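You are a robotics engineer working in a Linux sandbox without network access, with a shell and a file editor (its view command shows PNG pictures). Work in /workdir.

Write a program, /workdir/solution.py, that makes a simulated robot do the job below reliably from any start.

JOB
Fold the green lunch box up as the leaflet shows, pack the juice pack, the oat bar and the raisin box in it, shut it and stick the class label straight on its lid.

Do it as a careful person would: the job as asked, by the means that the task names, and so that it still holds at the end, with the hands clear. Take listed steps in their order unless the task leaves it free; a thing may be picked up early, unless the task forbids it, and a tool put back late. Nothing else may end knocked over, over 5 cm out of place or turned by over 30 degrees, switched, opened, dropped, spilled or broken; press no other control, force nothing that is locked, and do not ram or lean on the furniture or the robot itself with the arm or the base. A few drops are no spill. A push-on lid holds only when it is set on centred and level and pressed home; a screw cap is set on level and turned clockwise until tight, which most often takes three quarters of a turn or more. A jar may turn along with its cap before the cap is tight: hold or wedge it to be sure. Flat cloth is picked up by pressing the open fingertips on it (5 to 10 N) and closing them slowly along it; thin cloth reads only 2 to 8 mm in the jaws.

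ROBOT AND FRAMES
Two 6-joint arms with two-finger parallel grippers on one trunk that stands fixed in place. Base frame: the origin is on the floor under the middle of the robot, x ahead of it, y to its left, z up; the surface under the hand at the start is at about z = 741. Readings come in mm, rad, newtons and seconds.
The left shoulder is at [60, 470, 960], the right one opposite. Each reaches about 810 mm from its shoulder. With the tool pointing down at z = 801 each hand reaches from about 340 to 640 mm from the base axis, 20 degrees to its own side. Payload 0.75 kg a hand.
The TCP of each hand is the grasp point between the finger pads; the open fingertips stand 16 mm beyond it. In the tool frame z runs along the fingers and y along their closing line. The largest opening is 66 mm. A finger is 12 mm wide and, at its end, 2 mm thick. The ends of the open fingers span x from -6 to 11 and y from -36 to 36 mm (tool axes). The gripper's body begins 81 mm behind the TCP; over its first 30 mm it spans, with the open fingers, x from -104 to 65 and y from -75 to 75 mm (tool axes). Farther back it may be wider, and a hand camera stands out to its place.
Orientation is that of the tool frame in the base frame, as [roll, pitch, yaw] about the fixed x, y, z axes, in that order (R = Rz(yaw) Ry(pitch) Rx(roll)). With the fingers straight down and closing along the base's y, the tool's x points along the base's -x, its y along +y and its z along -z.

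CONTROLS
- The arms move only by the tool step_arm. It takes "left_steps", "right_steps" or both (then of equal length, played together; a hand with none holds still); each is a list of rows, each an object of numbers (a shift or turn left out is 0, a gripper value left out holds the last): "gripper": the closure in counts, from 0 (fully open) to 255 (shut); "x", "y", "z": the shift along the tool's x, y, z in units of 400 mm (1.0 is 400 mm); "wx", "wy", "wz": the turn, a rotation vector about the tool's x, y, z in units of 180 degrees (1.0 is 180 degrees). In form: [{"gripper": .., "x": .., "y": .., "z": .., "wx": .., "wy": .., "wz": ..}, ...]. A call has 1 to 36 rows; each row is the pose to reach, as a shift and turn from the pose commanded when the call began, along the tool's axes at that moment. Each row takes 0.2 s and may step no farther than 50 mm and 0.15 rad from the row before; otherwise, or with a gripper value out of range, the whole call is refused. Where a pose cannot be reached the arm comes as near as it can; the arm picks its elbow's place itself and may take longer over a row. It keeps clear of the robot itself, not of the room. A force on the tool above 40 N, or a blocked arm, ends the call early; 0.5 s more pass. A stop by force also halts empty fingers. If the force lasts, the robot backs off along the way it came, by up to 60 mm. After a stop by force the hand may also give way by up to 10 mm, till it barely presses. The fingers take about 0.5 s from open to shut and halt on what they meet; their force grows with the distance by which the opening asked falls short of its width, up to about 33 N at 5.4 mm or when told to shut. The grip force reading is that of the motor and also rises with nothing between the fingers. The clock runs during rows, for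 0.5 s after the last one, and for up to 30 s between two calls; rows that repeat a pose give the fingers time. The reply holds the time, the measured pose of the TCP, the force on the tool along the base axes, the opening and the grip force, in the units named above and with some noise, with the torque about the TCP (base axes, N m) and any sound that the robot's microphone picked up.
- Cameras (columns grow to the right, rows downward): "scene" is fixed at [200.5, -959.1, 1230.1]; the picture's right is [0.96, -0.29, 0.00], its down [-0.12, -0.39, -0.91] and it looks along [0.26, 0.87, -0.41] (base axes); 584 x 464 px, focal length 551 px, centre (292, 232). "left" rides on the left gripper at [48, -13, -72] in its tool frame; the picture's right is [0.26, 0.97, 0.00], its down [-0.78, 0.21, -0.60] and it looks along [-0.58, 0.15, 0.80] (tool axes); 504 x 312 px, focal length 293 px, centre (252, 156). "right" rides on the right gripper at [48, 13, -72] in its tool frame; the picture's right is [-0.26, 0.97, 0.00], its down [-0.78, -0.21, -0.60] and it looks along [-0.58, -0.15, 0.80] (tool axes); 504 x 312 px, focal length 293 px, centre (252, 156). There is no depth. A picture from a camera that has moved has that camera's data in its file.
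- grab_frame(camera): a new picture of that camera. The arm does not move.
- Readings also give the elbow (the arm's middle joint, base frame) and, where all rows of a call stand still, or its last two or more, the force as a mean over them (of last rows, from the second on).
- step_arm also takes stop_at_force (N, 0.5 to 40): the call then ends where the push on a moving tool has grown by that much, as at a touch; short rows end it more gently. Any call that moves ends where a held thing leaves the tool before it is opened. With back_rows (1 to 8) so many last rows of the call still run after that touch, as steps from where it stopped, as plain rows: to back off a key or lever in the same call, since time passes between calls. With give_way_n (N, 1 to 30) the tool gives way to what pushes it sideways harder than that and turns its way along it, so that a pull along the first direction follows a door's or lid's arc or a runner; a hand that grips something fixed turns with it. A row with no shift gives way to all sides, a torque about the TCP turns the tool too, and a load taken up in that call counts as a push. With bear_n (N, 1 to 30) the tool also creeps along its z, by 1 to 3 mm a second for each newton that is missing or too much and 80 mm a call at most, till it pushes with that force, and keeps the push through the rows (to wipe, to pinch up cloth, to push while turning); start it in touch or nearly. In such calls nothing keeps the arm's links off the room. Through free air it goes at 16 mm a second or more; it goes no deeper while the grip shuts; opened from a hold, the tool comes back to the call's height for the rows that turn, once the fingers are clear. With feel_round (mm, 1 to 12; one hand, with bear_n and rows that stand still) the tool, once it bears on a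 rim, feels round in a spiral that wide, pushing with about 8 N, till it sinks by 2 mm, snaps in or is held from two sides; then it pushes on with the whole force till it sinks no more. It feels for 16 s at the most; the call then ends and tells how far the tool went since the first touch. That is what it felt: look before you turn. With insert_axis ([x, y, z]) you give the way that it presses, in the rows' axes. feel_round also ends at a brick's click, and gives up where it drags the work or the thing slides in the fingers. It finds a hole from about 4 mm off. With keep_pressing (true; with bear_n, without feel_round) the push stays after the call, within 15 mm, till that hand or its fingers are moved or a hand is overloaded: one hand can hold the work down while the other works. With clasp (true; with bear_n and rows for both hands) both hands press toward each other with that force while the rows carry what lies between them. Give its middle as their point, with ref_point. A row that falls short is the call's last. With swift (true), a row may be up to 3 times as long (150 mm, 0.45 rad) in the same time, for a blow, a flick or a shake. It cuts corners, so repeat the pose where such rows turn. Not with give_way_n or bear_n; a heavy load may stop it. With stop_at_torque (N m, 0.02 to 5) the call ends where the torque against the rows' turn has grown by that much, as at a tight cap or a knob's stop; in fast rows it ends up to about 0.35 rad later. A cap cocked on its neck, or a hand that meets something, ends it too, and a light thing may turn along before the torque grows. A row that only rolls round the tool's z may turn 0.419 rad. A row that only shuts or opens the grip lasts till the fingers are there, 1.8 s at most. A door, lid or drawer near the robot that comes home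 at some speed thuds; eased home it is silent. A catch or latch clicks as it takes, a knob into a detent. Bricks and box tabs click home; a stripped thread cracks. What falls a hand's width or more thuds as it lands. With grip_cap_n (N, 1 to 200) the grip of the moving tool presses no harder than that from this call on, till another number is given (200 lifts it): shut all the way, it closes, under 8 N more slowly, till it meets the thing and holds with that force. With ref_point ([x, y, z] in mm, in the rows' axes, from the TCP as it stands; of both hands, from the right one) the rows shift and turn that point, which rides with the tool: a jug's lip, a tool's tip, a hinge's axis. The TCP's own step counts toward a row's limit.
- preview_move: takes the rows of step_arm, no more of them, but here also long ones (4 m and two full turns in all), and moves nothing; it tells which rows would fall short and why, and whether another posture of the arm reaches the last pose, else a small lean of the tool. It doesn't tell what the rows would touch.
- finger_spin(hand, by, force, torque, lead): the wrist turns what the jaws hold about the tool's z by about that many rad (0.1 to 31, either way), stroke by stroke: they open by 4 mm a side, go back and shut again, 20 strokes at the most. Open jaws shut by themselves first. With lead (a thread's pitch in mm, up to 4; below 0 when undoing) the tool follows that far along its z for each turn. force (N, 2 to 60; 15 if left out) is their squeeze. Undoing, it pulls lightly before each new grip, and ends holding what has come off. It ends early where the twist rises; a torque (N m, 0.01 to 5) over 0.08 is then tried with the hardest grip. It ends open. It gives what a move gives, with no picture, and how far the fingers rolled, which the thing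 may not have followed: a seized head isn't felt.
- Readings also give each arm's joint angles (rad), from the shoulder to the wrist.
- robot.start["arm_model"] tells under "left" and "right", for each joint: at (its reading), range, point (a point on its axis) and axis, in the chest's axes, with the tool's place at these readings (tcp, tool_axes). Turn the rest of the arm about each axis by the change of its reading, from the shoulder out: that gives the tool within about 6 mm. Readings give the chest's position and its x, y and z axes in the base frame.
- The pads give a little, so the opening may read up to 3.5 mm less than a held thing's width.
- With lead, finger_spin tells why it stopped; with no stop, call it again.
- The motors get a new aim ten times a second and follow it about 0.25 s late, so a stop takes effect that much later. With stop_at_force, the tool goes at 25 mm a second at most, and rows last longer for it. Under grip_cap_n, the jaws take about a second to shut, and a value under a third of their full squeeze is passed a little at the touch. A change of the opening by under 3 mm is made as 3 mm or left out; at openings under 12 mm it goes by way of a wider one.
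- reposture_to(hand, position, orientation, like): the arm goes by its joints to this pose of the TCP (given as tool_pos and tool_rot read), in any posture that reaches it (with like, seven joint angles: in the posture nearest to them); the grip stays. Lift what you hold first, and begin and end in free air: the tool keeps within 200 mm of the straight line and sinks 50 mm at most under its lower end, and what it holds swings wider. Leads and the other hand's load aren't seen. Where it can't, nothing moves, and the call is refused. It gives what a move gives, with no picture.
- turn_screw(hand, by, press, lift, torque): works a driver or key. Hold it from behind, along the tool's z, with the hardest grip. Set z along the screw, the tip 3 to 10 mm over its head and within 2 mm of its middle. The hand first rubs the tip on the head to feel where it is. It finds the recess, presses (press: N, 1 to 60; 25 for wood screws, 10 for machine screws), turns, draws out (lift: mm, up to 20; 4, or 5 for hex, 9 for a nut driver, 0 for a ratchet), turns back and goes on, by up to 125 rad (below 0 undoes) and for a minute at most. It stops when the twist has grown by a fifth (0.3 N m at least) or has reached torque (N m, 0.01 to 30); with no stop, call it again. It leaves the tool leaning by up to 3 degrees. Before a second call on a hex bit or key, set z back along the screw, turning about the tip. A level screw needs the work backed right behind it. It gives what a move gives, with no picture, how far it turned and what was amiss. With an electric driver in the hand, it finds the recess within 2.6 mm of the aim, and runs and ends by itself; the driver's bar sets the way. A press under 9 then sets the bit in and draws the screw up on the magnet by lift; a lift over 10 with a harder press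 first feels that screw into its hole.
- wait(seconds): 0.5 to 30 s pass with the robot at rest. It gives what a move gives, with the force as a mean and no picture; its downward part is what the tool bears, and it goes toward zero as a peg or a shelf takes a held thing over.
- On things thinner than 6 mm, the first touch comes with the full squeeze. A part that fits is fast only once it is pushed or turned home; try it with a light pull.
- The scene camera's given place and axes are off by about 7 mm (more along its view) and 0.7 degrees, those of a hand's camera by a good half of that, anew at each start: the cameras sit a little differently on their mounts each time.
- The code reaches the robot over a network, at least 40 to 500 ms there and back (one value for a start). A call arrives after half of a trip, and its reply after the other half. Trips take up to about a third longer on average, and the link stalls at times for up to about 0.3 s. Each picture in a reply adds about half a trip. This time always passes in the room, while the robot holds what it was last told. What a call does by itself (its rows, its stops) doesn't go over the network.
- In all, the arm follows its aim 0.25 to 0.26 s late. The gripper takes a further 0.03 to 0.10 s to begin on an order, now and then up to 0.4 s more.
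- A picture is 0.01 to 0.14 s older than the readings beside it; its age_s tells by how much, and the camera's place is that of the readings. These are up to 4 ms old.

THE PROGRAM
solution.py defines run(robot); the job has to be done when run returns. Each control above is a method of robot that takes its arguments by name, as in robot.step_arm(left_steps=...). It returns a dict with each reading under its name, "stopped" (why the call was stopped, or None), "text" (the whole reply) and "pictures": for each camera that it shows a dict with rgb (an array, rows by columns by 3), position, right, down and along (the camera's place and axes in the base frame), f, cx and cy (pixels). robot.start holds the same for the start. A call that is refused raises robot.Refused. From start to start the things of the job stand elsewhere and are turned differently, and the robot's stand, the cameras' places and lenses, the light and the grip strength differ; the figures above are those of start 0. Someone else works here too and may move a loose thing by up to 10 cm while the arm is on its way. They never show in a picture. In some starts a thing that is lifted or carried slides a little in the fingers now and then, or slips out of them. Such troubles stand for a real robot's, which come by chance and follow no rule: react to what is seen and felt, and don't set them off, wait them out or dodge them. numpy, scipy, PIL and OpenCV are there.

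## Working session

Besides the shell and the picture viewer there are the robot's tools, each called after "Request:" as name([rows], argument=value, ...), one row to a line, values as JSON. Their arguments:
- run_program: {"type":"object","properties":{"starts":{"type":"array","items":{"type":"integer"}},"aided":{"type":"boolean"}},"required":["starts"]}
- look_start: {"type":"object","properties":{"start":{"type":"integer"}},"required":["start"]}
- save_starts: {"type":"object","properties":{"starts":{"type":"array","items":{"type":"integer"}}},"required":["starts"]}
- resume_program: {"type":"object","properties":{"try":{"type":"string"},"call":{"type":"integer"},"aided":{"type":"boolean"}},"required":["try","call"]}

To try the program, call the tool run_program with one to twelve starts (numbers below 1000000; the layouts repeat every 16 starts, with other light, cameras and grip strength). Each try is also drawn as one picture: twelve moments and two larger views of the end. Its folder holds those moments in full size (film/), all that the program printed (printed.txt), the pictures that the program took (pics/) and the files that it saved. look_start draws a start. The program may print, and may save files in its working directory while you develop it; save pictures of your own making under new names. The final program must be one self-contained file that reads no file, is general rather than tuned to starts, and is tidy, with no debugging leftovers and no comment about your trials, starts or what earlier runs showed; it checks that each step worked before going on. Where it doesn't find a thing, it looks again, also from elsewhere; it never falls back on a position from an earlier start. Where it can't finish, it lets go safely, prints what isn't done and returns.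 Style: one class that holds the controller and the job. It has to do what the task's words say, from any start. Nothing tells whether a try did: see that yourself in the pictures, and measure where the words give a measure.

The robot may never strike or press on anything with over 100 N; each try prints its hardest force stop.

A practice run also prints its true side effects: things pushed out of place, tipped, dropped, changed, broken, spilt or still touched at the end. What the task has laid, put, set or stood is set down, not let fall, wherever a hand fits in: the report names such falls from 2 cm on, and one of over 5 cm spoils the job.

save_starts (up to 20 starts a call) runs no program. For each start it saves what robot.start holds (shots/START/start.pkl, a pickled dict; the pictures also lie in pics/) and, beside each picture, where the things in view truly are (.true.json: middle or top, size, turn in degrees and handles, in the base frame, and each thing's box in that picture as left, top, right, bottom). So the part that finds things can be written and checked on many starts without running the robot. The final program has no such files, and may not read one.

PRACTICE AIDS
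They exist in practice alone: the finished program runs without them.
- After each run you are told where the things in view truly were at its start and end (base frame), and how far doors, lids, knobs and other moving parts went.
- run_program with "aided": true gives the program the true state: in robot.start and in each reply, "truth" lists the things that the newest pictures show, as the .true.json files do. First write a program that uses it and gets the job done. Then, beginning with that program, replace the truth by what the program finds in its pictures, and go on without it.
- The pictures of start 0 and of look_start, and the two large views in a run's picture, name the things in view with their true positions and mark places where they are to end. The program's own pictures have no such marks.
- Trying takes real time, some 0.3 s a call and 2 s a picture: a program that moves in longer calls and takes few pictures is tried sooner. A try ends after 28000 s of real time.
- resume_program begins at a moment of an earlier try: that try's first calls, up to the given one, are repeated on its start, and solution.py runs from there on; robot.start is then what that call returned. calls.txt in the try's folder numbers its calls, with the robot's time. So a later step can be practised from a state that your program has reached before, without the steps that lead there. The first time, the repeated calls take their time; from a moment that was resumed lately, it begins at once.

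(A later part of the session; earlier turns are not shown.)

Request:
resume_program(try="068_start0", call=63, aided=true)

```text
start 0: the program ran to its end; ended at 589 s after 69 calls; force stops 0; side effects: lunch box front is still touched; picture: runs/079_start0/film.png
truly, at the start (base frame, mm): green lunch box middle [346.0, -134.0, 742.0], turned -60.0 degrees; juice pack middle [426.0, -389.0, 756.0], turned 12.0 degrees; green lunch box inside top [350.0, -132.0, 744.0], turned -60.0 degrees; oat bar middle [534.0, -466.0, 749.0], turned 138.0 degrees; raisin box middle [294.0, -412.0, 750.0], turned 49.0 degrees; class label middle [629.0, 252.0, 816.0], turned -122.0 degrees; green lunch box left outer wall middle [282.0, -24.0, 742.0], turned to -0.0 degrees (shut 90.0, open 0.0); green lunch box left wall top middle [266.0, 4.0, 742.0], turned to 0.0 degrees (shut 90.0, open 0.0); green lunch box left inner wall middle [250.0, 32.0, 742.0], turned to 0.0 degrees (shut 90.0, open 0.0); green lunch box left front ear middle [216.0, -72.0, 742.0], turned to -0.0 degrees (shut 90.0, open 0.0); green lunch box left back ear middle [358.0, 9.0, 742.0], turned to 0.0 degrees (shut 90.0, open 0.0); green lunch box front wall middle [274.0, -176.0, 742.0], turned to 0.0 degrees (shut 90.0, open 0.0); green lunch box back wall middle [418.0, -93.0, 742.0], turned to -0.0 degrees (shut 90.0, open 0.0); green lunch box left lid wing middle [435.0, 42.0, 742.0], turned to 0.0 degrees (shut 90.0, open 0.0); green lunch box right front ear middle [335.0, -278.0, 742.0], turned to -0.0 degrees (shut 90.0, open 0.0); green lunch box lid middle [489.0, -52.0, 742.0], turned to -0.0 degrees (shut 90.0, open 0.0)
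truly, at the end (base frame, mm): green lunch box middle [350.0, -128.0, 742.0], turned -59.0 degrees; juice pack middle [426.0, -389.0, 756.0], turned 12.0 degrees; oat bar middle [534.0, -466.0, 749.0], turned 138.0 degrees; raisin box middle [294.0, -412.0, 750.0], turned 49.0 degrees; class label middle [629.0, 252.0, 816.0], turned -122.0 degrees; green lunch box front wall middle [322.0, -144.0, 761.0], turned to 138.5 degrees (shut 90.0, open 0.0); green lunch box right front ear middle [380.0, -248.0, 763.0], turned to -7.2 degrees (shut 90.0, open 0.0); green lunch box right outer wall middle [415.0, -237.0, 742.0], turned to 0.2 degrees (shut 90.0, open 0.0); green lunch box back wall middle [422.0, -85.0, 742.0], turned to 0.0 degrees (shut 90.0, open 0.0); green lunch box right wall top middle [432.0, -265.0, 742.0], turned to 0.0 degrees (shut 90.0, open 0.0); green lunch box right back ear middle [481.0, -188.0, 742.0], turned to 0.3 degrees (shut 90.0, open 0.0); green lunch box right inner wall middle [448.0, -293.0, 743.0], turned to -0.0 degrees (shut 90.0, open 0.0); green lunch box left front ear middle [260.0, -44.0, 763.0], turned to -7.2 degrees (shut 90.0, open 0.0); green lunch box left outer wall middle [285.0, -18.0, 742.0], turned to 0.3 degrees (shut 90.0, open 0.0); green lunch box lid middle [492.0, -44.0, 742.0], turned to 0.0 degrees (shut 90.0, open 0.0); green lunch box left back ear middle [360.0, 16.0, 742.0], turned to 0.3 degrees (shut 90.0, open 0.0)
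truly, parts that move: green lunch box left outer wall turns from 90 (shut) to 0 (open) degrees: -0 at the start, -0 to 0.3 on the way, 0.3 at the end; green lunch box left wall top turns from 90 (shut) to 0 (open) degrees: 0 at the start, 0 to 0 on the way, -0 at the end; green lunch box left inner wall turns from 90 (shut) to 0 (open) degrees: 0 at the start, 0 to 0 on the way, -0 at the end; green lunch box left front ear turns from 90 (shut) to 0 (open) degrees: -0 at the start, -18.1 to 0.1 on the way, -7.2 at the end; green lunch box left back ear turns from 90 (shut) to 0 (open) degrees: 0 at the start, 0 to 0.3 on the way, 0.3 at the end; green lunch box front wall turns from 90 (shut) to 0 (open) degrees: 0 at the start, 0 to 144.4 on the way, 138.5 at the end; green lunch box back wall turns from 90 (shut) to 0 (open) degrees: -0 at the start, -0 to 2.8 on the way, 0 at the end; green lunch box left lid wing turns from 90 (shut) to 0 (open) degrees: 0 at the start, 0 to 0 on the way, 0 at the end
```

```bash
cd /workdir; dev/o.sh
```

```text
# 079_start0
DO 66 t120 fold the front raising_front r 140 62 35 25 1 @357 -131 -60 r450/-109
0 140.3 74.5
0 141.2 79.0
3 142.8 83.9
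10 142.7 85.0
30 142.8 85.2
90 143.5 85.7
240 144.4 86.2
== MARK end 132 t 589.1 cpu 2
```

```bash
cd /workdir; cat > /tmp/e.py <<'E'
import sys; sys.path.insert(0,'/workdir/dev')
from ed import *
sub('00','''the points in support must lie on the table.
Stroke = namedtuple('Stroke', 'name plan act variants moving touching support', defaults=((), (), (ORIGIN,)))''','''the points in support must lie on the table,
# and those in swept must be free for the card to pass (both in the box frame).
Stroke = namedtuple('Stroke', 'name plan act variants moving touching support swept', defaults=((), (), ORIGIN[None], ORIGIN[None]))''')
sub('40','''        panels = self.cloud(self.box_bodies(without=stroke.moving))
        options = []
''','''        if self.overlap(self.footing()[None], stroke.support)[0] < -10 or self.gap(self.room_bodies(), apply(self.footing(), stroke.swept)) < 4:
            return None
        panels = self.cloud(self.box_bodies(without=stroke.moving))
        options = []
''')
sub('40',"return (stroke, hand, qs[0], variant) if self.overlap(self.footing()[None], stroke.support)[0] > -10 else None","return stroke, hand, qs[0], variant")
sub('40',"supported = self.overlap(moves @ self.footing(), stroke.support) > 0","supported = (self.overlap(moves @ self.footing(), stroke.support) > 0) & (distance(moves @ self.footing(), stroke.swept) > 14)")
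put('10','''
    def wait(self, seconds):
        self.note(self.robot.wait(seconds=seconds))
''')
put('60','''
    def sweep(self, names, angles, poses=(np.eye(4),)):
        """Points (in the box frame) that these panels pass, with the creases at each of the angles and the box at each of the poses."""
        others = set(self.panels) - set(names)
        points = apply(inv(self.footing()), np.vstack([self.cloud(self.box_bodies(self.bent(some), others)) for some in angles]))
        return thinned(np.vstack([apply(pose, points) for pose in poses]), 16)
''')
sub('60','return 0.58 * min(peak, 142) - 4','return 0.64 * peak - 7')
sub('60','''        self.move(legs['lead'], dwell=1)
        if push:
            self.move(legs['lead'][-1:] * 2, dwell=1, push=push)
''','''        self.move(legs['lead'])
        self.move(legs['lead'][-1:] * 2, push=push)
        self.wait(SETTING_TIME)
''')
sub('00',"CARD = 3.0\n","CARD = 3.0\nSETTING_TIME = 8\n")
sub('60',"self.move(legs['lift'], swing=8, push=0.8 * push)\n","self.move(legs['lift'], swing=8, push=0.8 * push)\n                self.wait(SETTING_TIME / 2)\n")
sub('60',"[[self.spring_back(peak) + 4]])","[[88]])")
sub('60',"[(self.spring_back(peak) + 4, 5)])","[(85, 5)])")
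sub('60',"lean=(35, 42), flip=(1, -1)), push=16)","lean=(35, 42), flip=(1, -1)), push=18,\n                            swept=self.sweep(self.carried_by('lid'), [{'back': angle} for angle in range(8, 140, 6)]))")
sub('60',"push=8, support=[170 * x * X])","push=8,\n                            support=170 * x * X[None], swept=self.sweep(self.carried_by('back'), [{}], [turn(-outer.axis, a, outer.pivot) for a in range(10, 60, 6)]))")
sub('60','''            ways = self.there_and_back(lambda angle, heel: footing @ turn(-x * Y, heel, 100 * x * X) @ inv(footing) @ self.pose_of(name, {name: angle}),
                                       [(self.angle(name), 0), (90, 3), (peak, 6)], [(90, 3), (self.spring_back(peak), 0)])
''','''            ways = self.there_and_back(
                lambda angle, upright, heel: footing @ turn(-x * Y, heel, 100 * x * X) @ inv(footing) @ self.pose_of(name, {name: angle, wall: upright}),
                [(self.angle(name), self.angle(wall), 0), (90, 80, 3), (peak, 80, 6)], [(95, 87, 2), (self.spring_back(peak), 84, 0)])
''')
sub('60',"((148,), (10, 25, -5))","((142,), (10, 25, -5))")
sub('60',"[(90, 90, 0), (*now, 0)])","[(90, 90, 0), (85, now[1], 0)])")
sub('60',"max(now, 82))]","max(now, 87))]")
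sub('60',"slacks=keys[:, 3], depth=33)","slacks=keys[:, 3], depth=27)")
s=open(F('60')).read().replace('-40 * x * X','-30 * x * X'); open(F('60'),'w').write(s)
sub('60',"swap=[at(vec(-10, 64), 77, 0), at(vec(-15, 63.5), 104, 0),","swap=[at(vec(-20, 64), 77, 0), at(vec(-22, 63.5), 104, 0),")
sub('60','''                    self.insist([(legs['squeeze'][0][0], self.width() + 6)] + legs['squeeze'], dwell=3, push=8)
''','''                    self.wait(5)
''')
sub('60',"self.insist(legs['squeeze'], stride=8, dwell=3, push=8)","self.insist(legs['squeeze'], stride=8, dwell=3, push=10)")
E
python3 /tmp/e.py; cat > /tmp/b.py <<'E'
def test(j):
    j.cheat=True
    for k in range(16):
        S=j.tray_strokes()
        if 'lock' in S[0].name: break
        j.perform(*S); j.S('rest')
    j.mark('ready')
    def spy(r):
        def act(legs,**v):
            j.variant=v; j.mark('roll'); j.trace=True; r.act(legs,**v); j.trace=False
        return r._replace(act=act)
    j.perform(*map(spy,S))
E
cat /tmp/t.py /tmp/b.py | python3 dev/build.py 068_start0 s63; timeout 500 python3 dev/mock.py 0 | grep -v '^  >\|^rest' | cut -c1-150
```

```text
resume 068_start0 63
START 0 cpu 20 pics 52
DO 66 t4 fold the front raising_front r 140 62 35 25 1 @356 -131 -60 r450/-109
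DO 78 t16 lift the left back ear pinching r 50 78 -12 -1 @356 -131 -60 r450/-109
DO 94 t26 slide the box sliding r [82 87] 28 0 1 @356 -131 -60 r450/-109
DO 106 t42 fold the back raising_back r 145 42 -1 @476 -251 0 r470/-28
DO 118 t61 fold the left front ear turning_ear r 142 10 1 @476 -251 0 r470/-28
DO 130 t78 slide the box sliding r [82 87] 28 0 1 @476 -251 0 r470/-28
DO 141 t93 fold the left back ear turning_ear r 125 45 1 @316 -131 80 r425/27
DO 153 t107 fold the right front ear turning_ear r 142 -5 -1 @316 -131 80 r425/27
DO 165 t123 slide the box sliding r [82 87] 28 0 1 @316 -131 80 r425/27
DO 176 t132 fold the left outer heeling r 53 0 1 @376 -91 80 r494/30
DO 188 t145 fold the left outer creasing r 94 -6 0 1 @376 -91 80 r494/30
test:1642 perform:1599 perform:896 make_way:976 Setback('there is no room to fold the right back ear')
== MARK end 197 t 155.2 cpu 20
```

```bash
cd /workdir; python3 - <<'E'
import sys; sys.path.insert(0,'/workdir/dev')
from ed import *
sub('60',"((130, 125), (45, 43, 48))","((130, 120, 110), (45, 43, 50))")
E
cat /tmp/t.py /tmp/b.py | python3 dev/build.py 068_start0 s63; timeout 500 python3 dev/mock.py 0 | grep -v '^  >\|^rest' | cut -c1-150
```

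```text
resume 068_start0 63
START 0 cpu 26 pics 113
DO 66 t4 fold the front raising_front r 140 62 35 25 1 @356 -131 -60 r450/-109
DO 78 t16 lift the left back ear pinching r 50 78 -12 -1 @356 -131 -60 r450/-109
DO 94 t26 slide the box sliding r [82 87] 28 0 1 @356 -131 -60 r450/-109
DO 106 t42 fold the back raising_back r 145 42 -1 @476 -251 0 r470/-28
DO 118 t61 fold the left front ear turning_ear r 142 10 1 @476 -251 0 r470/-28
DO 131 t82 fold the left back ear turning_ear r 110 43 -1 @476 -251 0 r470/-28
DO 143 t96 fold the left outer heeling r 53 -10 -1 @476 -251 0 r470/-28
DO 155 t109 slide the box sliding r [82 87] 28 0 1 @476 -251 0 r470/-28
DO 166 t125 fold the left outer creasing r 94 -6 0 1 @336 -131 130 r437/79
DO 178 t139 fold the right front ear turning_ear r 142 10 -1 @336 -131 130 r437/79
DO 190 t155 slide the box sliding r [82 87] 28 0 1 @336 -131 130 r437/79
DO 201 t170 fold the right back ear turning_ear r 110 45 -1 @536 -211 -170 r542/162
DO 213 t185 fold the right outer heeling r 53 0 -1 @536 -211 -170 r542/162
DO 225 t197 slide the box sliding r [82 87] 28 0 1 @536 -211 -170 r542/162
DO 236 t209 fold the right outer creasing r 94 6 0 -1 @536 -271 160 r516/137
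== MARK ready 245 t 219.6 cpu 22
DO 248 t223 slide the box sliding r [82 87] 28 0 -1 @536 -271 160 r516/137
DO 259 t237 lock the left wall rolling r 22 -1 @576 -191 -60 r587/-88
== MARK roll 259 t 236.8 cpu 27
== MARK end 330 t 271.4 cpu 27
```

Request:
resume_program(try="068_start0", call=63, aided=true)

```text
start 0: the program ran to its end; ended at 729 s after 276 calls; force stops 0; side effects: none; picture: runs/080_start0/film.png
truly, at the start (base frame, mm): green lunch box middle [346.0, -134.0, 742.0], turned -60.0 degrees; juice pack middle [426.0, -389.0, 756.0], turned 12.0 degrees; green lunch box inside top [350.0, -132.0, 744.0], turned -60.0 degrees; oat bar middle [534.0, -466.0, 749.0], turned 138.0 degrees; raisin box middle [294.0, -412.0, 750.0], turned 49.0 degrees; class label middle [629.0, 252.0, 816.0], turned -122.0 degrees; green lunch box left outer wall middle [282.0, -24.0, 742.0], turned to -0.0 degrees (shut 90.0, open 0.0); green lunch box left wall top middle [266.0, 4.0, 742.0], turned to 0.0 degrees (shut 90.0, open 0.0); green lunch box left inner wall middle [250.0, 32.0, 742.0], turned to 0.0 degrees (shut 90.0, open 0.0); green lunch box left front ear middle [216.0, -72.0, 742.0], turned to -0.0 degrees (shut 90.0, open 0.0); green lunch box left back ear middle [358.0, 9.0, 742.0], turned to 0.0 degrees (shut 90.0, open 0.0); green lunch box front wall middle [274.0, -176.0, 742.0], turned to 0.0 degrees (shut 90.0, open 0.0); green lunch box back wall middle [418.0, -93.0, 742.0], turned to -0.0 degrees (shut 90.0, open 0.0); green lunch box left lid wing middle [435.0, 42.0, 742.0], turned to 0.0 degrees (shut 90.0, open 0.0); green lunch box right front ear middle [335.0, -278.0, 742.0], turned to -0.0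 degrees (shut 90.0, open 0.0); green lunch box lid middle [489.0, -52.0, 742.0], turned to -0.0 degrees (shut 90.0, open 0.0)
truly, at the end (base frame, mm): green lunch box middle [539.0, -183.0, 742.0], turned -54.0 degrees; juice pack middle [422.0, -401.0, 756.0], turned 11.0 degrees; oat bar middle [534.0, -466.0, 749.0], turned 138.0 degrees; raisin box middle [294.0, -412.0, 750.0], turned 49.0 degrees; class label middle [629.0, 252.0, 816.0], turned -122.0 degrees; green lunch box left lid wing middle [527.0, -59.0, 853.0], turned to -6.5 degrees (shut 90.0, open 0.0); green lunch box left wall top middle [483.0, -106.0, 801.0], turned to 85.1 degrees (shut 90.0, open 0.0); green lunch box lid middle [588.0, -148.0, 853.0], turned to -0.1 degrees (shut 90.0, open 0.0); green lunch box tuck flap middle [591.0, -146.0, 930.0], turned to -0.0 degrees (shut 90.0, open 0.0); green lunch box left inner wall middle [485.0, -109.0, 772.0], turned to 94.2 degrees (shut 90.0, open 0.0); green lunch box left outer wall middle [481.0, -103.0, 772.0], turned to 89.5 degrees (shut 90.0, open 0.0); green lunch box back wall middle [584.0, -151.0, 771.0], turned to 86.8 degrees (shut 90.0, open 0.0); green lunch box front wall middle [494.0, -216.0, 771.0], turned to 87.2 degrees (shut 90.0, open 0.0); green lunch box right lid wing middle [651.0, -236.0, 853.0], turned to 0.2 degrees (shut 90.0, open 0.0); green lunch box right back ear middle [622.0, -244.0, 771.0], turned to 83.2 degrees (shut 90.0, open 0.0); green lunch box right front ear middle [570.0, -281.0, 771.0], turned to 83.6 degrees (shut 90.0, open 0.0)
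truly, parts that move: green lunch box left outer wall turns from 90 (shut) to 0 (open) degrees: -0 at the start, -0 to 91.1 on the way, 89.5 at the end; green lunch box left wall top turns from 90 (shut) to 0 (open) degrees: 0 at the start, -0.1 to 86.5 on the way, 85.1 at the end; green lunch box left inner wall turns from 90 (shut) to 0 (open) degrees: 0 at the start, -0.1 to 122.5 on the way, 94.2 at the end; green lunch box left front ear turns from 90 (shut) to 0 (open) degrees: -0 at the start, -10.7 to 139.5 on the way, 89.7 at the end; green lunch box left back ear turns from 90 (shut) to 0 (open) degrees: 0 at the start, -6.8 to 108.8 on the way, 89.4 at the end; green lunch box front wall turns from 90 (shut) to 0 (open) degrees: 0 at the start, 0 to 141.5 on the way, 87.2 at the end; green lunch box back wall turns from 90 (shut) to 0 (open) degrees: -0 at the start, -0 to 140.4 on the way, 86.8 at the end; green lunch box left lid wing turns from 90 (shut) to 0 (open) degrees: 0 at the start, -19.6 to 0.1 on the way, -6.5 at the end
```

```bash
cd /workdir; N=90 dev/o.sh
```

```text
# 080_start0
DO 66 t120 fold the front raising_front r 140 62 35 25 1 @357 -131 -60 r450/-109
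rest 75 t142 w66.1 p0 box -4 -5 1 0 fr=84
DO 78 t147 lift the left back ear pinching r 50 78 -12 -1 @357 -131 -59 r451/-108
rest 91 t165 w66.1 p0 box -4 -4 1 0 lbe=27
DO 94 t167 lift the left back ear pinching r 50 78 0 -1 @360 -136 -59 r449/-107
rest 106 t185 w66.1 p0 box -4 -3 0 0 lbe=36
DO 109 t193 slide the box sliding r [83 87] 28 0 1 @363 -138 -57 r449/-105
DO 121 t226 fold the back raising_back r 145 35 -1 @441 -259 3 r436/-26
rest 130 t252 w65.5 p0 box -5 -1 1 0 ba=82 lbe=11 lw=-6
DO 133 t260 fold the left front ear turning_ear r 142 -5 1 @444 -267 -3 r434/-30
rest 142 t286 w65.8 p0 box -6 0 1 0 fr=78 ba=80 lfe=83
DO 145 t291 fold the right front ear turning_ear r 142 -5 1 @448 -267 -4 r438/-31
rest 155 t320 w66.1 p0 box -5 1 0 0 rfe=84
DO 158 t330 slide the box sliding r [77 87] 28 0 1 @447 -266 -3 r437/-31
DO 170 t362 fold the left back ear turning_ear r 110 45 1 @446 -125 57 r518/15
rest 179 t386 w65.5 p0 box -3 5 0 0 fr=83 lfe=67 lbe=63
DO 182 t390 fold the left outer heeling r 53 0 1 @445 -122 59 r519/17
rest 191 t414 w65.8 p0 box -2 4 0 0 ba=71 lo=27
DO 194 t419 fold the left outer creasing r 94 -6 -10 1 @448 -122 57 r521/16
rest 203 t443 w65.8 p0 box -6 8 1 0 fr=77 ba=68 lfe=83 lbe=69 lo=50
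DO 206 t453 slide the box sliding r [78 87] -28 0 1 @448 -115 59 r526/17
DO 217 t483 fold the right back ear turning_ear r 130 43 -1 @552 -318 148 r515/131
rest 226 t508 w65.5 p0 box 6 2 0 0 fr=84 ba=80 lbe=74 lo=48 rfe=68 rbe=76
DO 229 t512 fold the right outer heeling r 53 0 -1 @554 -322 146 r516/129
rest 238 t535 w65.5 p0 box 5 2 0 0 ba=76 lbe=71 rfe=70 ro=22
DO 241 t540 fold the right outer creasing r 94 6 0 -1 @555 -324 146 r516/130
rest 250 t563 w66.1 p0 box 7 3 0 0 fr=78 ba=74 lbe=68 rfe=84 ro=52
== MARK ready 250 t 562.9 cpu 31
DO 253 t572 slide the box sliding r [79 87] 28 0 -1 @557 -325 145 r518/129
DO 265 t603 lock the left wall rolling r 22 -1 @538 -148 -54 r576/-88
== MARK roll 265 t 603.1 cpu 37
  > 267 t606 w29.6 p0 box -5 -3 0 0 fr=84 lbe=66 lo=38
  > 269 t609 w1.7 p0 box -0 -2 0 0 ba=69 lbe=77 lo=62 lt=6 li=6
  > 271 t612 w1.7 p0 box -3 -2 -1 0 lfe=89 lbe=88 lo=88 lt=30 li=22
  > 273 t614 w17.4 p0 box -3 -2 -1 0 lbe=94 lo=90 lt=41 li=20
  > 275 t615 w17.4 p5 box -2 -3 -1 0 lbe=96 lt=56
  > 277 t616 w26.1 p5 box -2 -3 -1 0 lbe=92 lo=88 lt=58
  > 279 t619 w32.5 p5 box -1 -4 0 0 lt=62
  > 281 t621 w35.7 p5 box 1 -4 0 0 lo=86 lt=66 li=23
  > 283 t623 w35.4 p5 box 1 -4 0 0 lbe=94 li=29
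  > 285 t625 w0.0 p5 box 16 -11 1 0 lbe=96 lo=88 li=24
  > 287 t627 w0.0 p5 box 18 -12 1 0 lbe=94 lt=64 li=33
  > 289 t630 w65.8 p5 box 36 -12 2 0 fr=82 lbe=99 lo=90 li=31
  > 291 t632 w66.1 p5 box 37 -11 1 0 lt=62 li=39
  > 293 t633 w66.1 p5 box 37 -11 1 0 lfe=91 lbe=98 lt=54 li=60
  > 295 t634 w44.7 p5 box 31 -12 1 0 lbe=96 lt=53 li=67
  > 297 t636 w41.8 p5 box 26 -12 1 0 lbe=93 lt=47 li=84
  ! 298 stopped in row 3 (right hand): the held thing left the tool
  > 299 t637 w35.4 p0 box 26 -11 0 0 lbe=89 lt=40 li=102
  ! 300 stopped in row 1 (right hand): the held thing left the tool
  > 301 t638 w34.8 p0 box 26 -12 0 0 lt=37 li=104
  > 303 t639 w35.1 p5 box 26 -12 0 0 ba=70
  > 307 t642 w26.7 p10 box 25 -10 -1 0 li=113
  > 314 t672 w12.5 p0 box 24 -12 -1 2 ba=80 lt=52 li=122
  > 316 t673 w8.1 p0 box 27 -12 -1 1 lt=57
  > 321 t684 w8.4 p21 box 28 -19 -1 0 lt=62 li=118 rbe=78
  > 323 t692 w9.0 p22 box 28 -19 -1 0 ba=82 lt=65 li=114
  > 325 t700 w11.0 p23 box 28 -19 -1 0 lt=70 li=110
  > 327 t708 w13.9 p25 box 28 -19 -1 0 lt=77 li=104
  ! 328 heard: click, click
  > 329 t716 w16.5 p26 box 28 -19 0 0 ba=83 lt=82 li=99 rbe=80
  > 331 t724 w19.1 p27 box 28 -19 0 0 fr=84 lt=86 li=94
  > 333 t725 w38.6 p14 box 29 -19 0 0 fr=87 ba=87 rbe=83
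== MARK end 339 t 728.2 cpu 38
```

```bash
cd /workdir; cat > /tmp/b.py <<'E'
def test(j):
    j.cheat=True
    def spy(r):
        def act(legs,**v):
            j.variant=v; j.mark('roll'); j.trace=True; r.act(legs,**v); j.trace=False
        return r._replace(act=act)
    j.perform(*map(spy,j.tray_strokes()))
E
cat /tmp/t.py /tmp/b.py | python3 dev/build.py 080_start0 end; grep '^obs' runs/080_start0/out.txt | tail -3
```

```text
resume 080_start0 339
obs31 262 sr ok 114/123 mv 2 0 fr:83 | d[-4.8 -4.4 -0.7] 0.2 t0 
obs32 265 sr ok 149/161 mv 1 -0 lbe:66 | d[-5.2 -3.3 -0.7] 0.3 t0 lt=0
obs33 339 sr ok 86/102 mv 15 0 fr:84 | d[-4.6 -4.1 -0.6] 0.2 t0 fr=87 lt=85 li=94 rbe=83
```

Request:
resume_program(try="080_start0", call=339, aided=true)

```text
start 0: the program ran to its end; ended at 1008 s after 99 calls; force stops 0; side effects: none; picture: runs/081_start0/film.png
truly, at the start (base frame, mm): green lunch box middle [346.0, -134.0, 742.0], turned -60.0 degrees; juice pack middle [426.0, -389.0, 756.0], turned 12.0 degrees; green lunch box inside top [350.0, -132.0, 744.0], turned -60.0 degrees; oat bar middle [534.0, -466.0, 749.0], turned 138.0 degrees; raisin box middle [294.0, -412.0, 750.0], turned 49.0 degrees; class label middle [629.0, 252.0, 816.0], turned -122.0 degrees; green lunch box left outer wall middle [282.0, -24.0, 742.0], turned to -0.0 degrees (shut 90.0, open 0.0); green lunch box left wall top middle [266.0, 4.0, 742.0], turned to 0.0 degrees (shut 90.0, open 0.0); green lunch box left inner wall middle [250.0, 32.0, 742.0], turned to 0.0 degrees (shut 90.0, open 0.0); green lunch box left front ear middle [216.0, -72.0, 742.0], turned to -0.0 degrees (shut 90.0, open 0.0); green lunch box left back ear middle [358.0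, 9.0, 742.0], turned to 0.0 degrees (shut 90.0, open 0.0); green lunch box front wall middle [274.0, -176.0, 742.0], turned to 0.0 degrees (shut 90.0, open 0.0); green lunch box back wall middle [418.0, -93.0, 742.0], turned to -0.0 degrees (shut 90.0, open 0.0); green lunch box left lid wing middle [435.0, 42.0, 742.0], turned to 0.0 degrees (shut 90.0, open 0.0); green lunch box right front ear middle [335.0, -278.0, 742.0], turned to -0.0 degrees (shut 90.0, open 0.0); green lunch box lid middle [489.0, -52.0, 742.0], turned to -0.0 degrees (shut 90.0, open 0.0)
truly, at the end (base frame, mm): green lunch box middle [476.0, -103.0, 742.0], turned -57.0 degrees; juice pack middle [422.0, -401.0, 756.0], turned 11.0 degrees; green lunch box inside top [479.0, -101.0, 744.0], turned -57.0 degrees; oat bar middle [534.0, -466.0, 749.0], turned 138.0 degrees; raisin box middle [294.0, -412.0, 750.0], turned 49.0 degrees; class label middle [629.0, 252.0, 816.0], turned -122.0 degrees; green lunch box right lid wing middle [582.0, -164.0, 853.0], turned to 0.2 degrees (shut 90.0, open 0.0); green lunch box right inner wall middle [560.0, -235.0, 803.0], turned to 5.9 degrees (shut 90.0, open 0.0); green lunch box right wall top middle [557.0, -231.0, 772.0], turned to 47.8 degrees (shut 90.0, open 0.0); green lunch box tuck flap middle [525.0, -72.0, 930.0], turned to 0.3 degrees (shut 90.0, open 0.0); green lunch box right front ear middle [502.0, -202.0, 771.0], turned to 83.7 degrees (shut 90.0, open 0.0); green lunch box right back ear middle [556.0, -170.0, 771.0], turned to 80.1 degrees (shut 90.0, open 0.0); green lunch box right outer wall middle [543.0, -208.0, 756.0], turned to 27.0 degrees (shut 90.0, open 0.0); green lunch box lid middle [524.0, -73.0, 853.0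], turned to 0.4 degrees (shut 90.0, open 0.0); green lunch box front wall middle [430.0, -133.0, 771.0], turned to 88.2 degrees (shut 90.0, open 0.0); green lunch box back wall middle [522.0, -74.0, 771.0], turned to 88.5 degrees (shut 90.0, open 0.0)
truly, parts that move: green lunch box left outer wall turns from 90 (shut) to 0 (open) degrees: -0 at the start, -0 to 90.5 on the way, 89.6 at the end; green lunch box left wall top turns from 90 (shut) to 0 (open) degrees: 0 at the start, -0.1 to 82.1 on the way, 80.5 at the end; green lunch box left inner wall turns from 90 (shut) to 0 (open) degrees: 0 at the start, -0.1 to 122 on the way, 98.7 at the end; green lunch box left front ear turns from 90 (shut) to 0 (open) degrees: -0 at the start, -10.7 to 135.1 on the way, 89.5 at the end; green lunch box left back ear turns from 90 (shut) to 0 (open) degrees: 0 at the start, -6.8 to 110.2 on the way, 89.4 at the end; green lunch box front wall turns from 90 (shut) to 0 (open) degrees: 0 at the start, 0 to 141.5 on the way, 88.2 at the end; green lunch box back wall turns from 90 (shut) to 0 (open) degrees: -0 at the start, -0 to 140.4 on the way, 88.5 at the end; green lunch box left lid wing turns from 90 (shut) to 0 (open) degrees: 0 at the start, -19.6 to 0.1 on the way, -6.5 at the end
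```

```bash
cd /workdir; N=90 dev/o.sh xxx
```

```text
# 081_start0
obs0 343 sr ok 114/124 mv 2 0 ro:48 | d[-4.  -2.1 -0.5] 0.0 t0 rbe=83 rt=1
DO 343 t734 lock the right wall rolling r 22 1 @547 -183 -54 r565/-85
== MARK roll 343 t 733.8 cpu 1
  > 345 t737 w30.2 p0 box -4 -2 0 0 fr=87 ba=87 lfe=90 lbe=89 lo=90 lt=85 li=94 lw=-6 rfe=83 rbe=83 ro=47
  > 347 t739 w2.6 p0 box -5 -4 0 0 rfe=86 rbe=86 ro=64 rt=4 ri=4
  > 349 t742 w1.7 p0 box -0 -2 -3 1 lt=81 li=98 rfe=90 rbe=90 ro=90 rt=31 ri=18
  > 351 t744 w17.4 p0 box -19 8 -8 0 ri=15
  > 353 t745 w17.7 p4 box -19 8 -8 0 rt=34
  > 355 t747 w26.1 p4 box -21 7 -8 0 ri=10
  > 357 t748 w26.4 p7 box -21 7 -8 0 rt=42
  > 359 t750 w33.3 p7 box -22 7 -8 0 rt=33 ri=8
  > 361 t750 w33.6 p9 box -22 7 -8 0 rt=37
  > 363 t752 w36.5 p9 box -77 22 -12 0 rfe=85 rbe=85 ro=56 rt=19 ri=6
  > 367 t755 w36.5 p1 box -80 23 -11 0 ro=53
  > 369 t757 w1.7 p1 box -95 -4 -1 3 ro=50
  > 371 t759 w1.7 p1 box -93 -4 0 4 ro=48 rt=38 ri=16
  > 373 t760 w2.0 p4 box -96 -7 0 3 ba=88 rfe=84 ro=46
  > 375 t763 w66.1 p4 box -98 -11 -1 0 ro=52 rt=19 ri=6
  > 385 t770 w42.0 p1 box -98 -11 -1 0 ro=48
  > 387 t771 w34.8 p1 box -97 -11 0 0 rbe=82 ro=35 rt=24 ri=8
  > 389 t774 w13.0 p10 box -90 -13 1 0 rbe=79 ro=24 rt=71 ri=6
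  > 431 t999 w65.8 p0 box -106 -11 -3 0 rfe=92 rbe=85 ro=27 rt=48
  > 433 t1000 w66.1 p0 box -107 -10 -3 0 rfe=84 rbe=80
obs1 435 sr FAIL 52/133 mv 0 0  | d[-76.5 -10.4  -0.5] -3.0 t0 ro=27 rt=48 ri=6
obs2 437 sr ok 126/208 mv 74 -1 fr:83 rfe:80 rbe:79 | d[-2.6 -8.2 -0.5] -1.6 t0 fr=88 ba=88 rfe=84
== MARK end 438 t 1007.4 cpu 5
```

```bash
cd /workdir; ls; ls dev dev/src; wc -l dev/src/*; cat dev/src/00_head.py
```

```text
dev
pics
runs
shots
solution.py
start0
dev:
build.py
core.py
dbg.py
det.py
ed.py
fit0.py
fit1.py
fit2.py
fr.py
fr2.py
fr3.py
fr4.py
fr5.py
harness.py
hull.py
last_test.py
lay.py
lib0.py
lib1.py
lib2.py
mall.sh
mock.py
mont.py
o.sh
off.py
ov.py
show.sh
src
src_v1

dev/src:
00_head.py
10_arm.py
20_world.py
30_sight.py
40_plan.py
50_survey.py
60_fold.py
  226 dev/src/00_head.py
  180 dev/src/10_arm.py
  114 dev/src/20_world.py
  245 dev/src/30_sight.py
  235 dev/src/40_plan.py
  201 dev/src/50_survey.py
  325 dev/src/60_fold.py
 1526 total
"""Folds the lunch box, packs it, shuts it and labels it.

Lengths are in mm, joint angles in rad, all other angles in degrees; poses are 4x4 matrices.
The box frame lies under the middle of the floor: x along the long side, y toward the lid, z up.
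"""
import contextlib
import itertools
from collections import Counter, namedtuple
from types import SimpleNamespace

import cv2
import numpy as np
from numpy.linalg import inv, norm
from scipy.ndimage import distance_transform_edt
from scipy.optimize import least_squares
from scipy.sparse import csgraph, csr_matrix
from scipy.spatial import ConvexHull, cKDTree
from scipy.spatial.transform import Rotation

X, Y, Z = np.eye(3)
ORIGIN = np.zeros(3)


def vec(*values):
    return np.array(values, float)


def unit(v):
    return v / np.maximum(norm(v, axis=-1, keepdims=True), 1e-12)


def sin(degrees):
    return np.sin(np.radians(degrees))


def cos(degrees):
    return np.cos(np.radians(degrees))


def polar(radius, degrees):
    return radius * vec(cos(degrees), sin(degrees))


def wrap(angle, period=360):
    return (angle + period / 2) % period - period / 2


def bearing(v):
    return np.degrees(np.arctan2(v[1], v[0]))


def shift(v):
    pose = np.eye(4)
    pose[:3, 3] = v
    return pose


def turn(axis, degrees=1.0, about=ORIGIN):
    pose = np.eye(4)
    pose[:3, :3] = cv2.Rodrigues(np.radians(degrees) * axis)[0]
    pose[:3, 3] = about - pose[:3, :3] @ about
    return pose


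def frame(origin, z, y):
    """The pose with this origin and z axis whose y axis is as near to y as can be."""
    z = unit(z)
    y = unit(y - z * (y @ z))
    pose = shift(origin)
    pose[:3, :3] = np.c_[np.cross(y, z), y, z]
    return pose


def apply(pose, points):
    return points @ pose[:3, :3].T + pose[:3, 3]


def standing(places, height):
    """The level poses at places (x, y, yaw)."""
    poses = np.tile(np.eye(4), (len(places), 1, 1))
    poses[:, :2, 0], poses[:, :2, 1] = polar(1, places[:, 2]).T, polar(1, places[:, 2] + 90).T
    poses[:, :2, 3], poses[:, 2, 3] = places[:, :2], height
    return poses


def turn_between(a, b):
    """Rotation vector (degrees, in the axes of a) that takes pose a to pose b."""
    return np.degrees(cv2.Rodrigues(a[:3, :3].T @ b[:3, :3])[0].ravel())


def blend(a, b, share):
    pose = a @ turn(turn_between(a, b), share)
    pose[:3, 3] += share * (b[:3, 3] - a[:3, 3])
    return pose


def corners(xs, ys, zs):
    return np.array(list(itertools.product(xs, ys, zs)), float)


def spread(low, high, spacing):
    return np.linspace(low, high, int(np.ceil(abs(high - low) / spacing)) + 1)


def through(*keys, spacing=6.0):
    """Rows of numbers that run through the key rows in even steps."""
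    keys = np.array(keys, float)
    return np.vstack([keys[:1]] + [np.linspace(a, b, int(np.abs(b - a).max() / spacing) + 2)[1:] for a, b in zip(keys, keys[1:])])


def thinned(points, spacing):
    return points[np.unique(np.round(points / spacing) @ (1e8, 1e4, 1), return_index=True)[1]]


def solid(points, spacing=12.0):
    """A convex body: its corners, its bounding planes and a cloud of points on its surface."""
    hull = ConvexHull(points)
    cloud = []
    for a, b, c in points[hull.simplices]:
        n = int(np.ceil(max(norm(b - a), norm(c - a), norm(c - b)) / spacing))
        i, j = np.triu_indices(n + 1)
        cloud.append(a + np.outer(i, b - a) / n + np.outer(n - j, c - a) / n)
    return SimpleNamespace(corners=points, planes=np.unique(hull.equations.round(3), axis=0),
                           cloud=thinned(np.vstack([points] + cloud), 0.7 * spacing))


def choices(**options):
    """All combinations of the options, those of the earliest values first."""
    picks = sorted(itertools.product(*(range(len(v)) for v in options.values())), key=sum)
    return [{name: values[i] for (name, values), i in zip(options.items(), pick)} for pick in picks]


# The arms.
HANDS = ('left', 'right')
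SHOULDER = {'left': vec(60.1, 470, 960.1), 'right': vec(60.1, -470, 960.1)}
JOINT_SIGN = {'left': vec(-1, 1, 1, -1, 1, -1), 'right': np.ones(6)}
UPPER_ARM, ELBOW_OFFSET, FOREARM, HAND = 305.8, 0.1962, 300.0, 199.8
JOINT_LOW = vec(-2.2, -1.7, 0.42, -2.98, -1.77, -2.98)
JOINT_HIGH = vec(2.2, 1.2, 3.0, 2.98, 2.15, 2.98)
SOFTNESS = vec(0, 2.89, 2.03, 15, 10, 40) / 1e6
JOINT_AXES = (2, 1, 1, 2, 1, 2)
PARKED = vec(0, -0.9, 2.45, 0, 1.0, 0)
OPEN = 66.0
TIP = vec(2.5, 0, 16)
MOUNT = {hand: turn(Z, skew) @ frame(vec(50, 0, -73), vec(-0.597, 0, 0.802), -X) for hand, skew in zip(HANDS, (-15, 15))}

# The blank, lying flat: panel -> (parent, direction away from the crease, crease's distance, outline for x >= 0).
CARD = 3.0
SETTING_TIME = 8
MIDDLE_PANELS = {
    'floor': (None, Y, 0, [(97, -54), (97, 54)]),
    'front': ('floor', -Y, 54, [(0, -101), (5.5, -102.5), (9.5, -106.5), (11, -112.7), (96.5, -112.7), (96.5, -54)]),
    'back': ('floor', Y, 54, [(96.5, 54), (96.5, 113.3)]),
    'lid': ('back', Y, 112, [(88.5, 112), (88.5, 218.5)]),
    'flap': ('lid', Y, 216.5, [(82.8, 216.5), (82.6, 254.1), (77, 264.9), (65.8, 271.3)]),
}
SIDE_PANELS = {
    'front ear': ('front', X, 95, [(95, -110.6), (120.7, -109.1), (145.7, -95), (145.8, -61.5), (141, -56.7), (95, -58.1)]),
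    'back ear': ('back', X, 95, [(95, 58.1), (141, 56.7), (145.8, 61.5), (145.7, 95), (120.7, 109.1), (95, 110.6)]),
    'outer': ('floor', X, 98.2, [(98.2, -56), (158, -55.3), (158, 55.3), (98.2, 56)]),
    'top': ('outer', X, 156.2, [(156.2, -51.5), (163, -51.3), (163, 51.3), (156.2, 51.5)]),
    'inner': ('top', X, 163, [(163, -51.3), (221, -48.2), (221, 48.2), (163, 51.3)]),
    'wing': ('lid', X, 87, [(87, 115.1), (102.1, 120.5), (112.3, 128), (122.8, 139), (136.9, 160.6), (136.9, 194.8), (87, 212.7)]),
}
SIDES = {'left': -1, 'right': 1}
INNER, OUTER = 1, -1

# The food: size, and the hue (degrees) of the wrapper.
FOOD = {'juice pack': (vec(45, 78, 30), 26), 'oat bar': (vec(32, 84, 17), 217), 'raisin box': (vec(42, 60, 18), 274)}

# The label lies on the feeder, its header toward +y; the leaflet leans back toward +x.
LABEL = corners((-30, 30), (-40, 40), (0,))
HEADER = corners((-30, 30), (17, 40), (0,))
FEEDER = corners((-60, 60), (-17, 102), (-75, 0))
LEAFLET = np.array([(0, 190, 0), (0, -190, 0), (155, -190, 268), (155, 190, 268)], float)

# The estimate: the box's place on the table, its creases, then a block of errors for each camera.
BOX_X, BOX_Y, TABLE, YAW, TIPPED = range(5)
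PLACE = [BOX_X, BOX_Y, YAW]
CREASES = slice(5, 21)
BLOCK = {'left': 21, 'right': 34, 'scene': 47}
STATES = 60

# A stroke of one hand. plan(**variant) gives its legs, each a list of (pose, opening) waypoints, and act(legs, **variant)
# runs them. The hand may meet the moving panels and the things it is touching; the points in support must lie on the table,
# and those in swept must be free for the card to pass (both in the box frame).
Stroke = namedtuple('Stroke', 'name plan act variants moving touching support swept', defaults=((), (), ORIGIN[None], ORIGIN[None]))


class Setback(Exception):
    """A step did not go as it should."""


class Slipped(Setback):
    """What the fingers held has left them."""


class LunchBoxJob:
    """The controller of both arms, what is known of the scene, and the steps of the job."""

    def __init__(self, robot):
        self.robot = robot
        self.reply = robot.start
        self.random = np.random.default_rng(0)
        self.aim = {hand: self.read_joints(hand) for hand in HANDS}
        self.command = {hand: self.read_pose(hand) for hand in HANDS}
        self.friction = {hand: np.zeros(6) for hand in HANDS}
        self.opening = {hand: OPEN for hand in HANDS}
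        self.hand = 'left'
        self.workers = list(HANDS)
        self.load = []
        self.push = 0.0
        self.adrift = set()
        self.clicks = 0
        self.done = set()
        self.tries = Counter()
        self.build_robot()
        self.build_blank()
        self.things = {}
        self.casts = {camera: [] for camera in BLOCK}
        self.state = np.zeros(STATES)
        self.state[TABLE] = 741
        arm = [2.0] * 6 + [0.4] * 3 + [3.0] * 3 + [0.7]
        scene = [1e-3] * 6 + [0.7] * 3 + [6.0, 6.0, 12.0, 0.7]
        self.covariance = np.diag(np.r_[30, 30, 8, 8, 0.01, [0.3] * 16, arm, arm, scene] ** 2)
```

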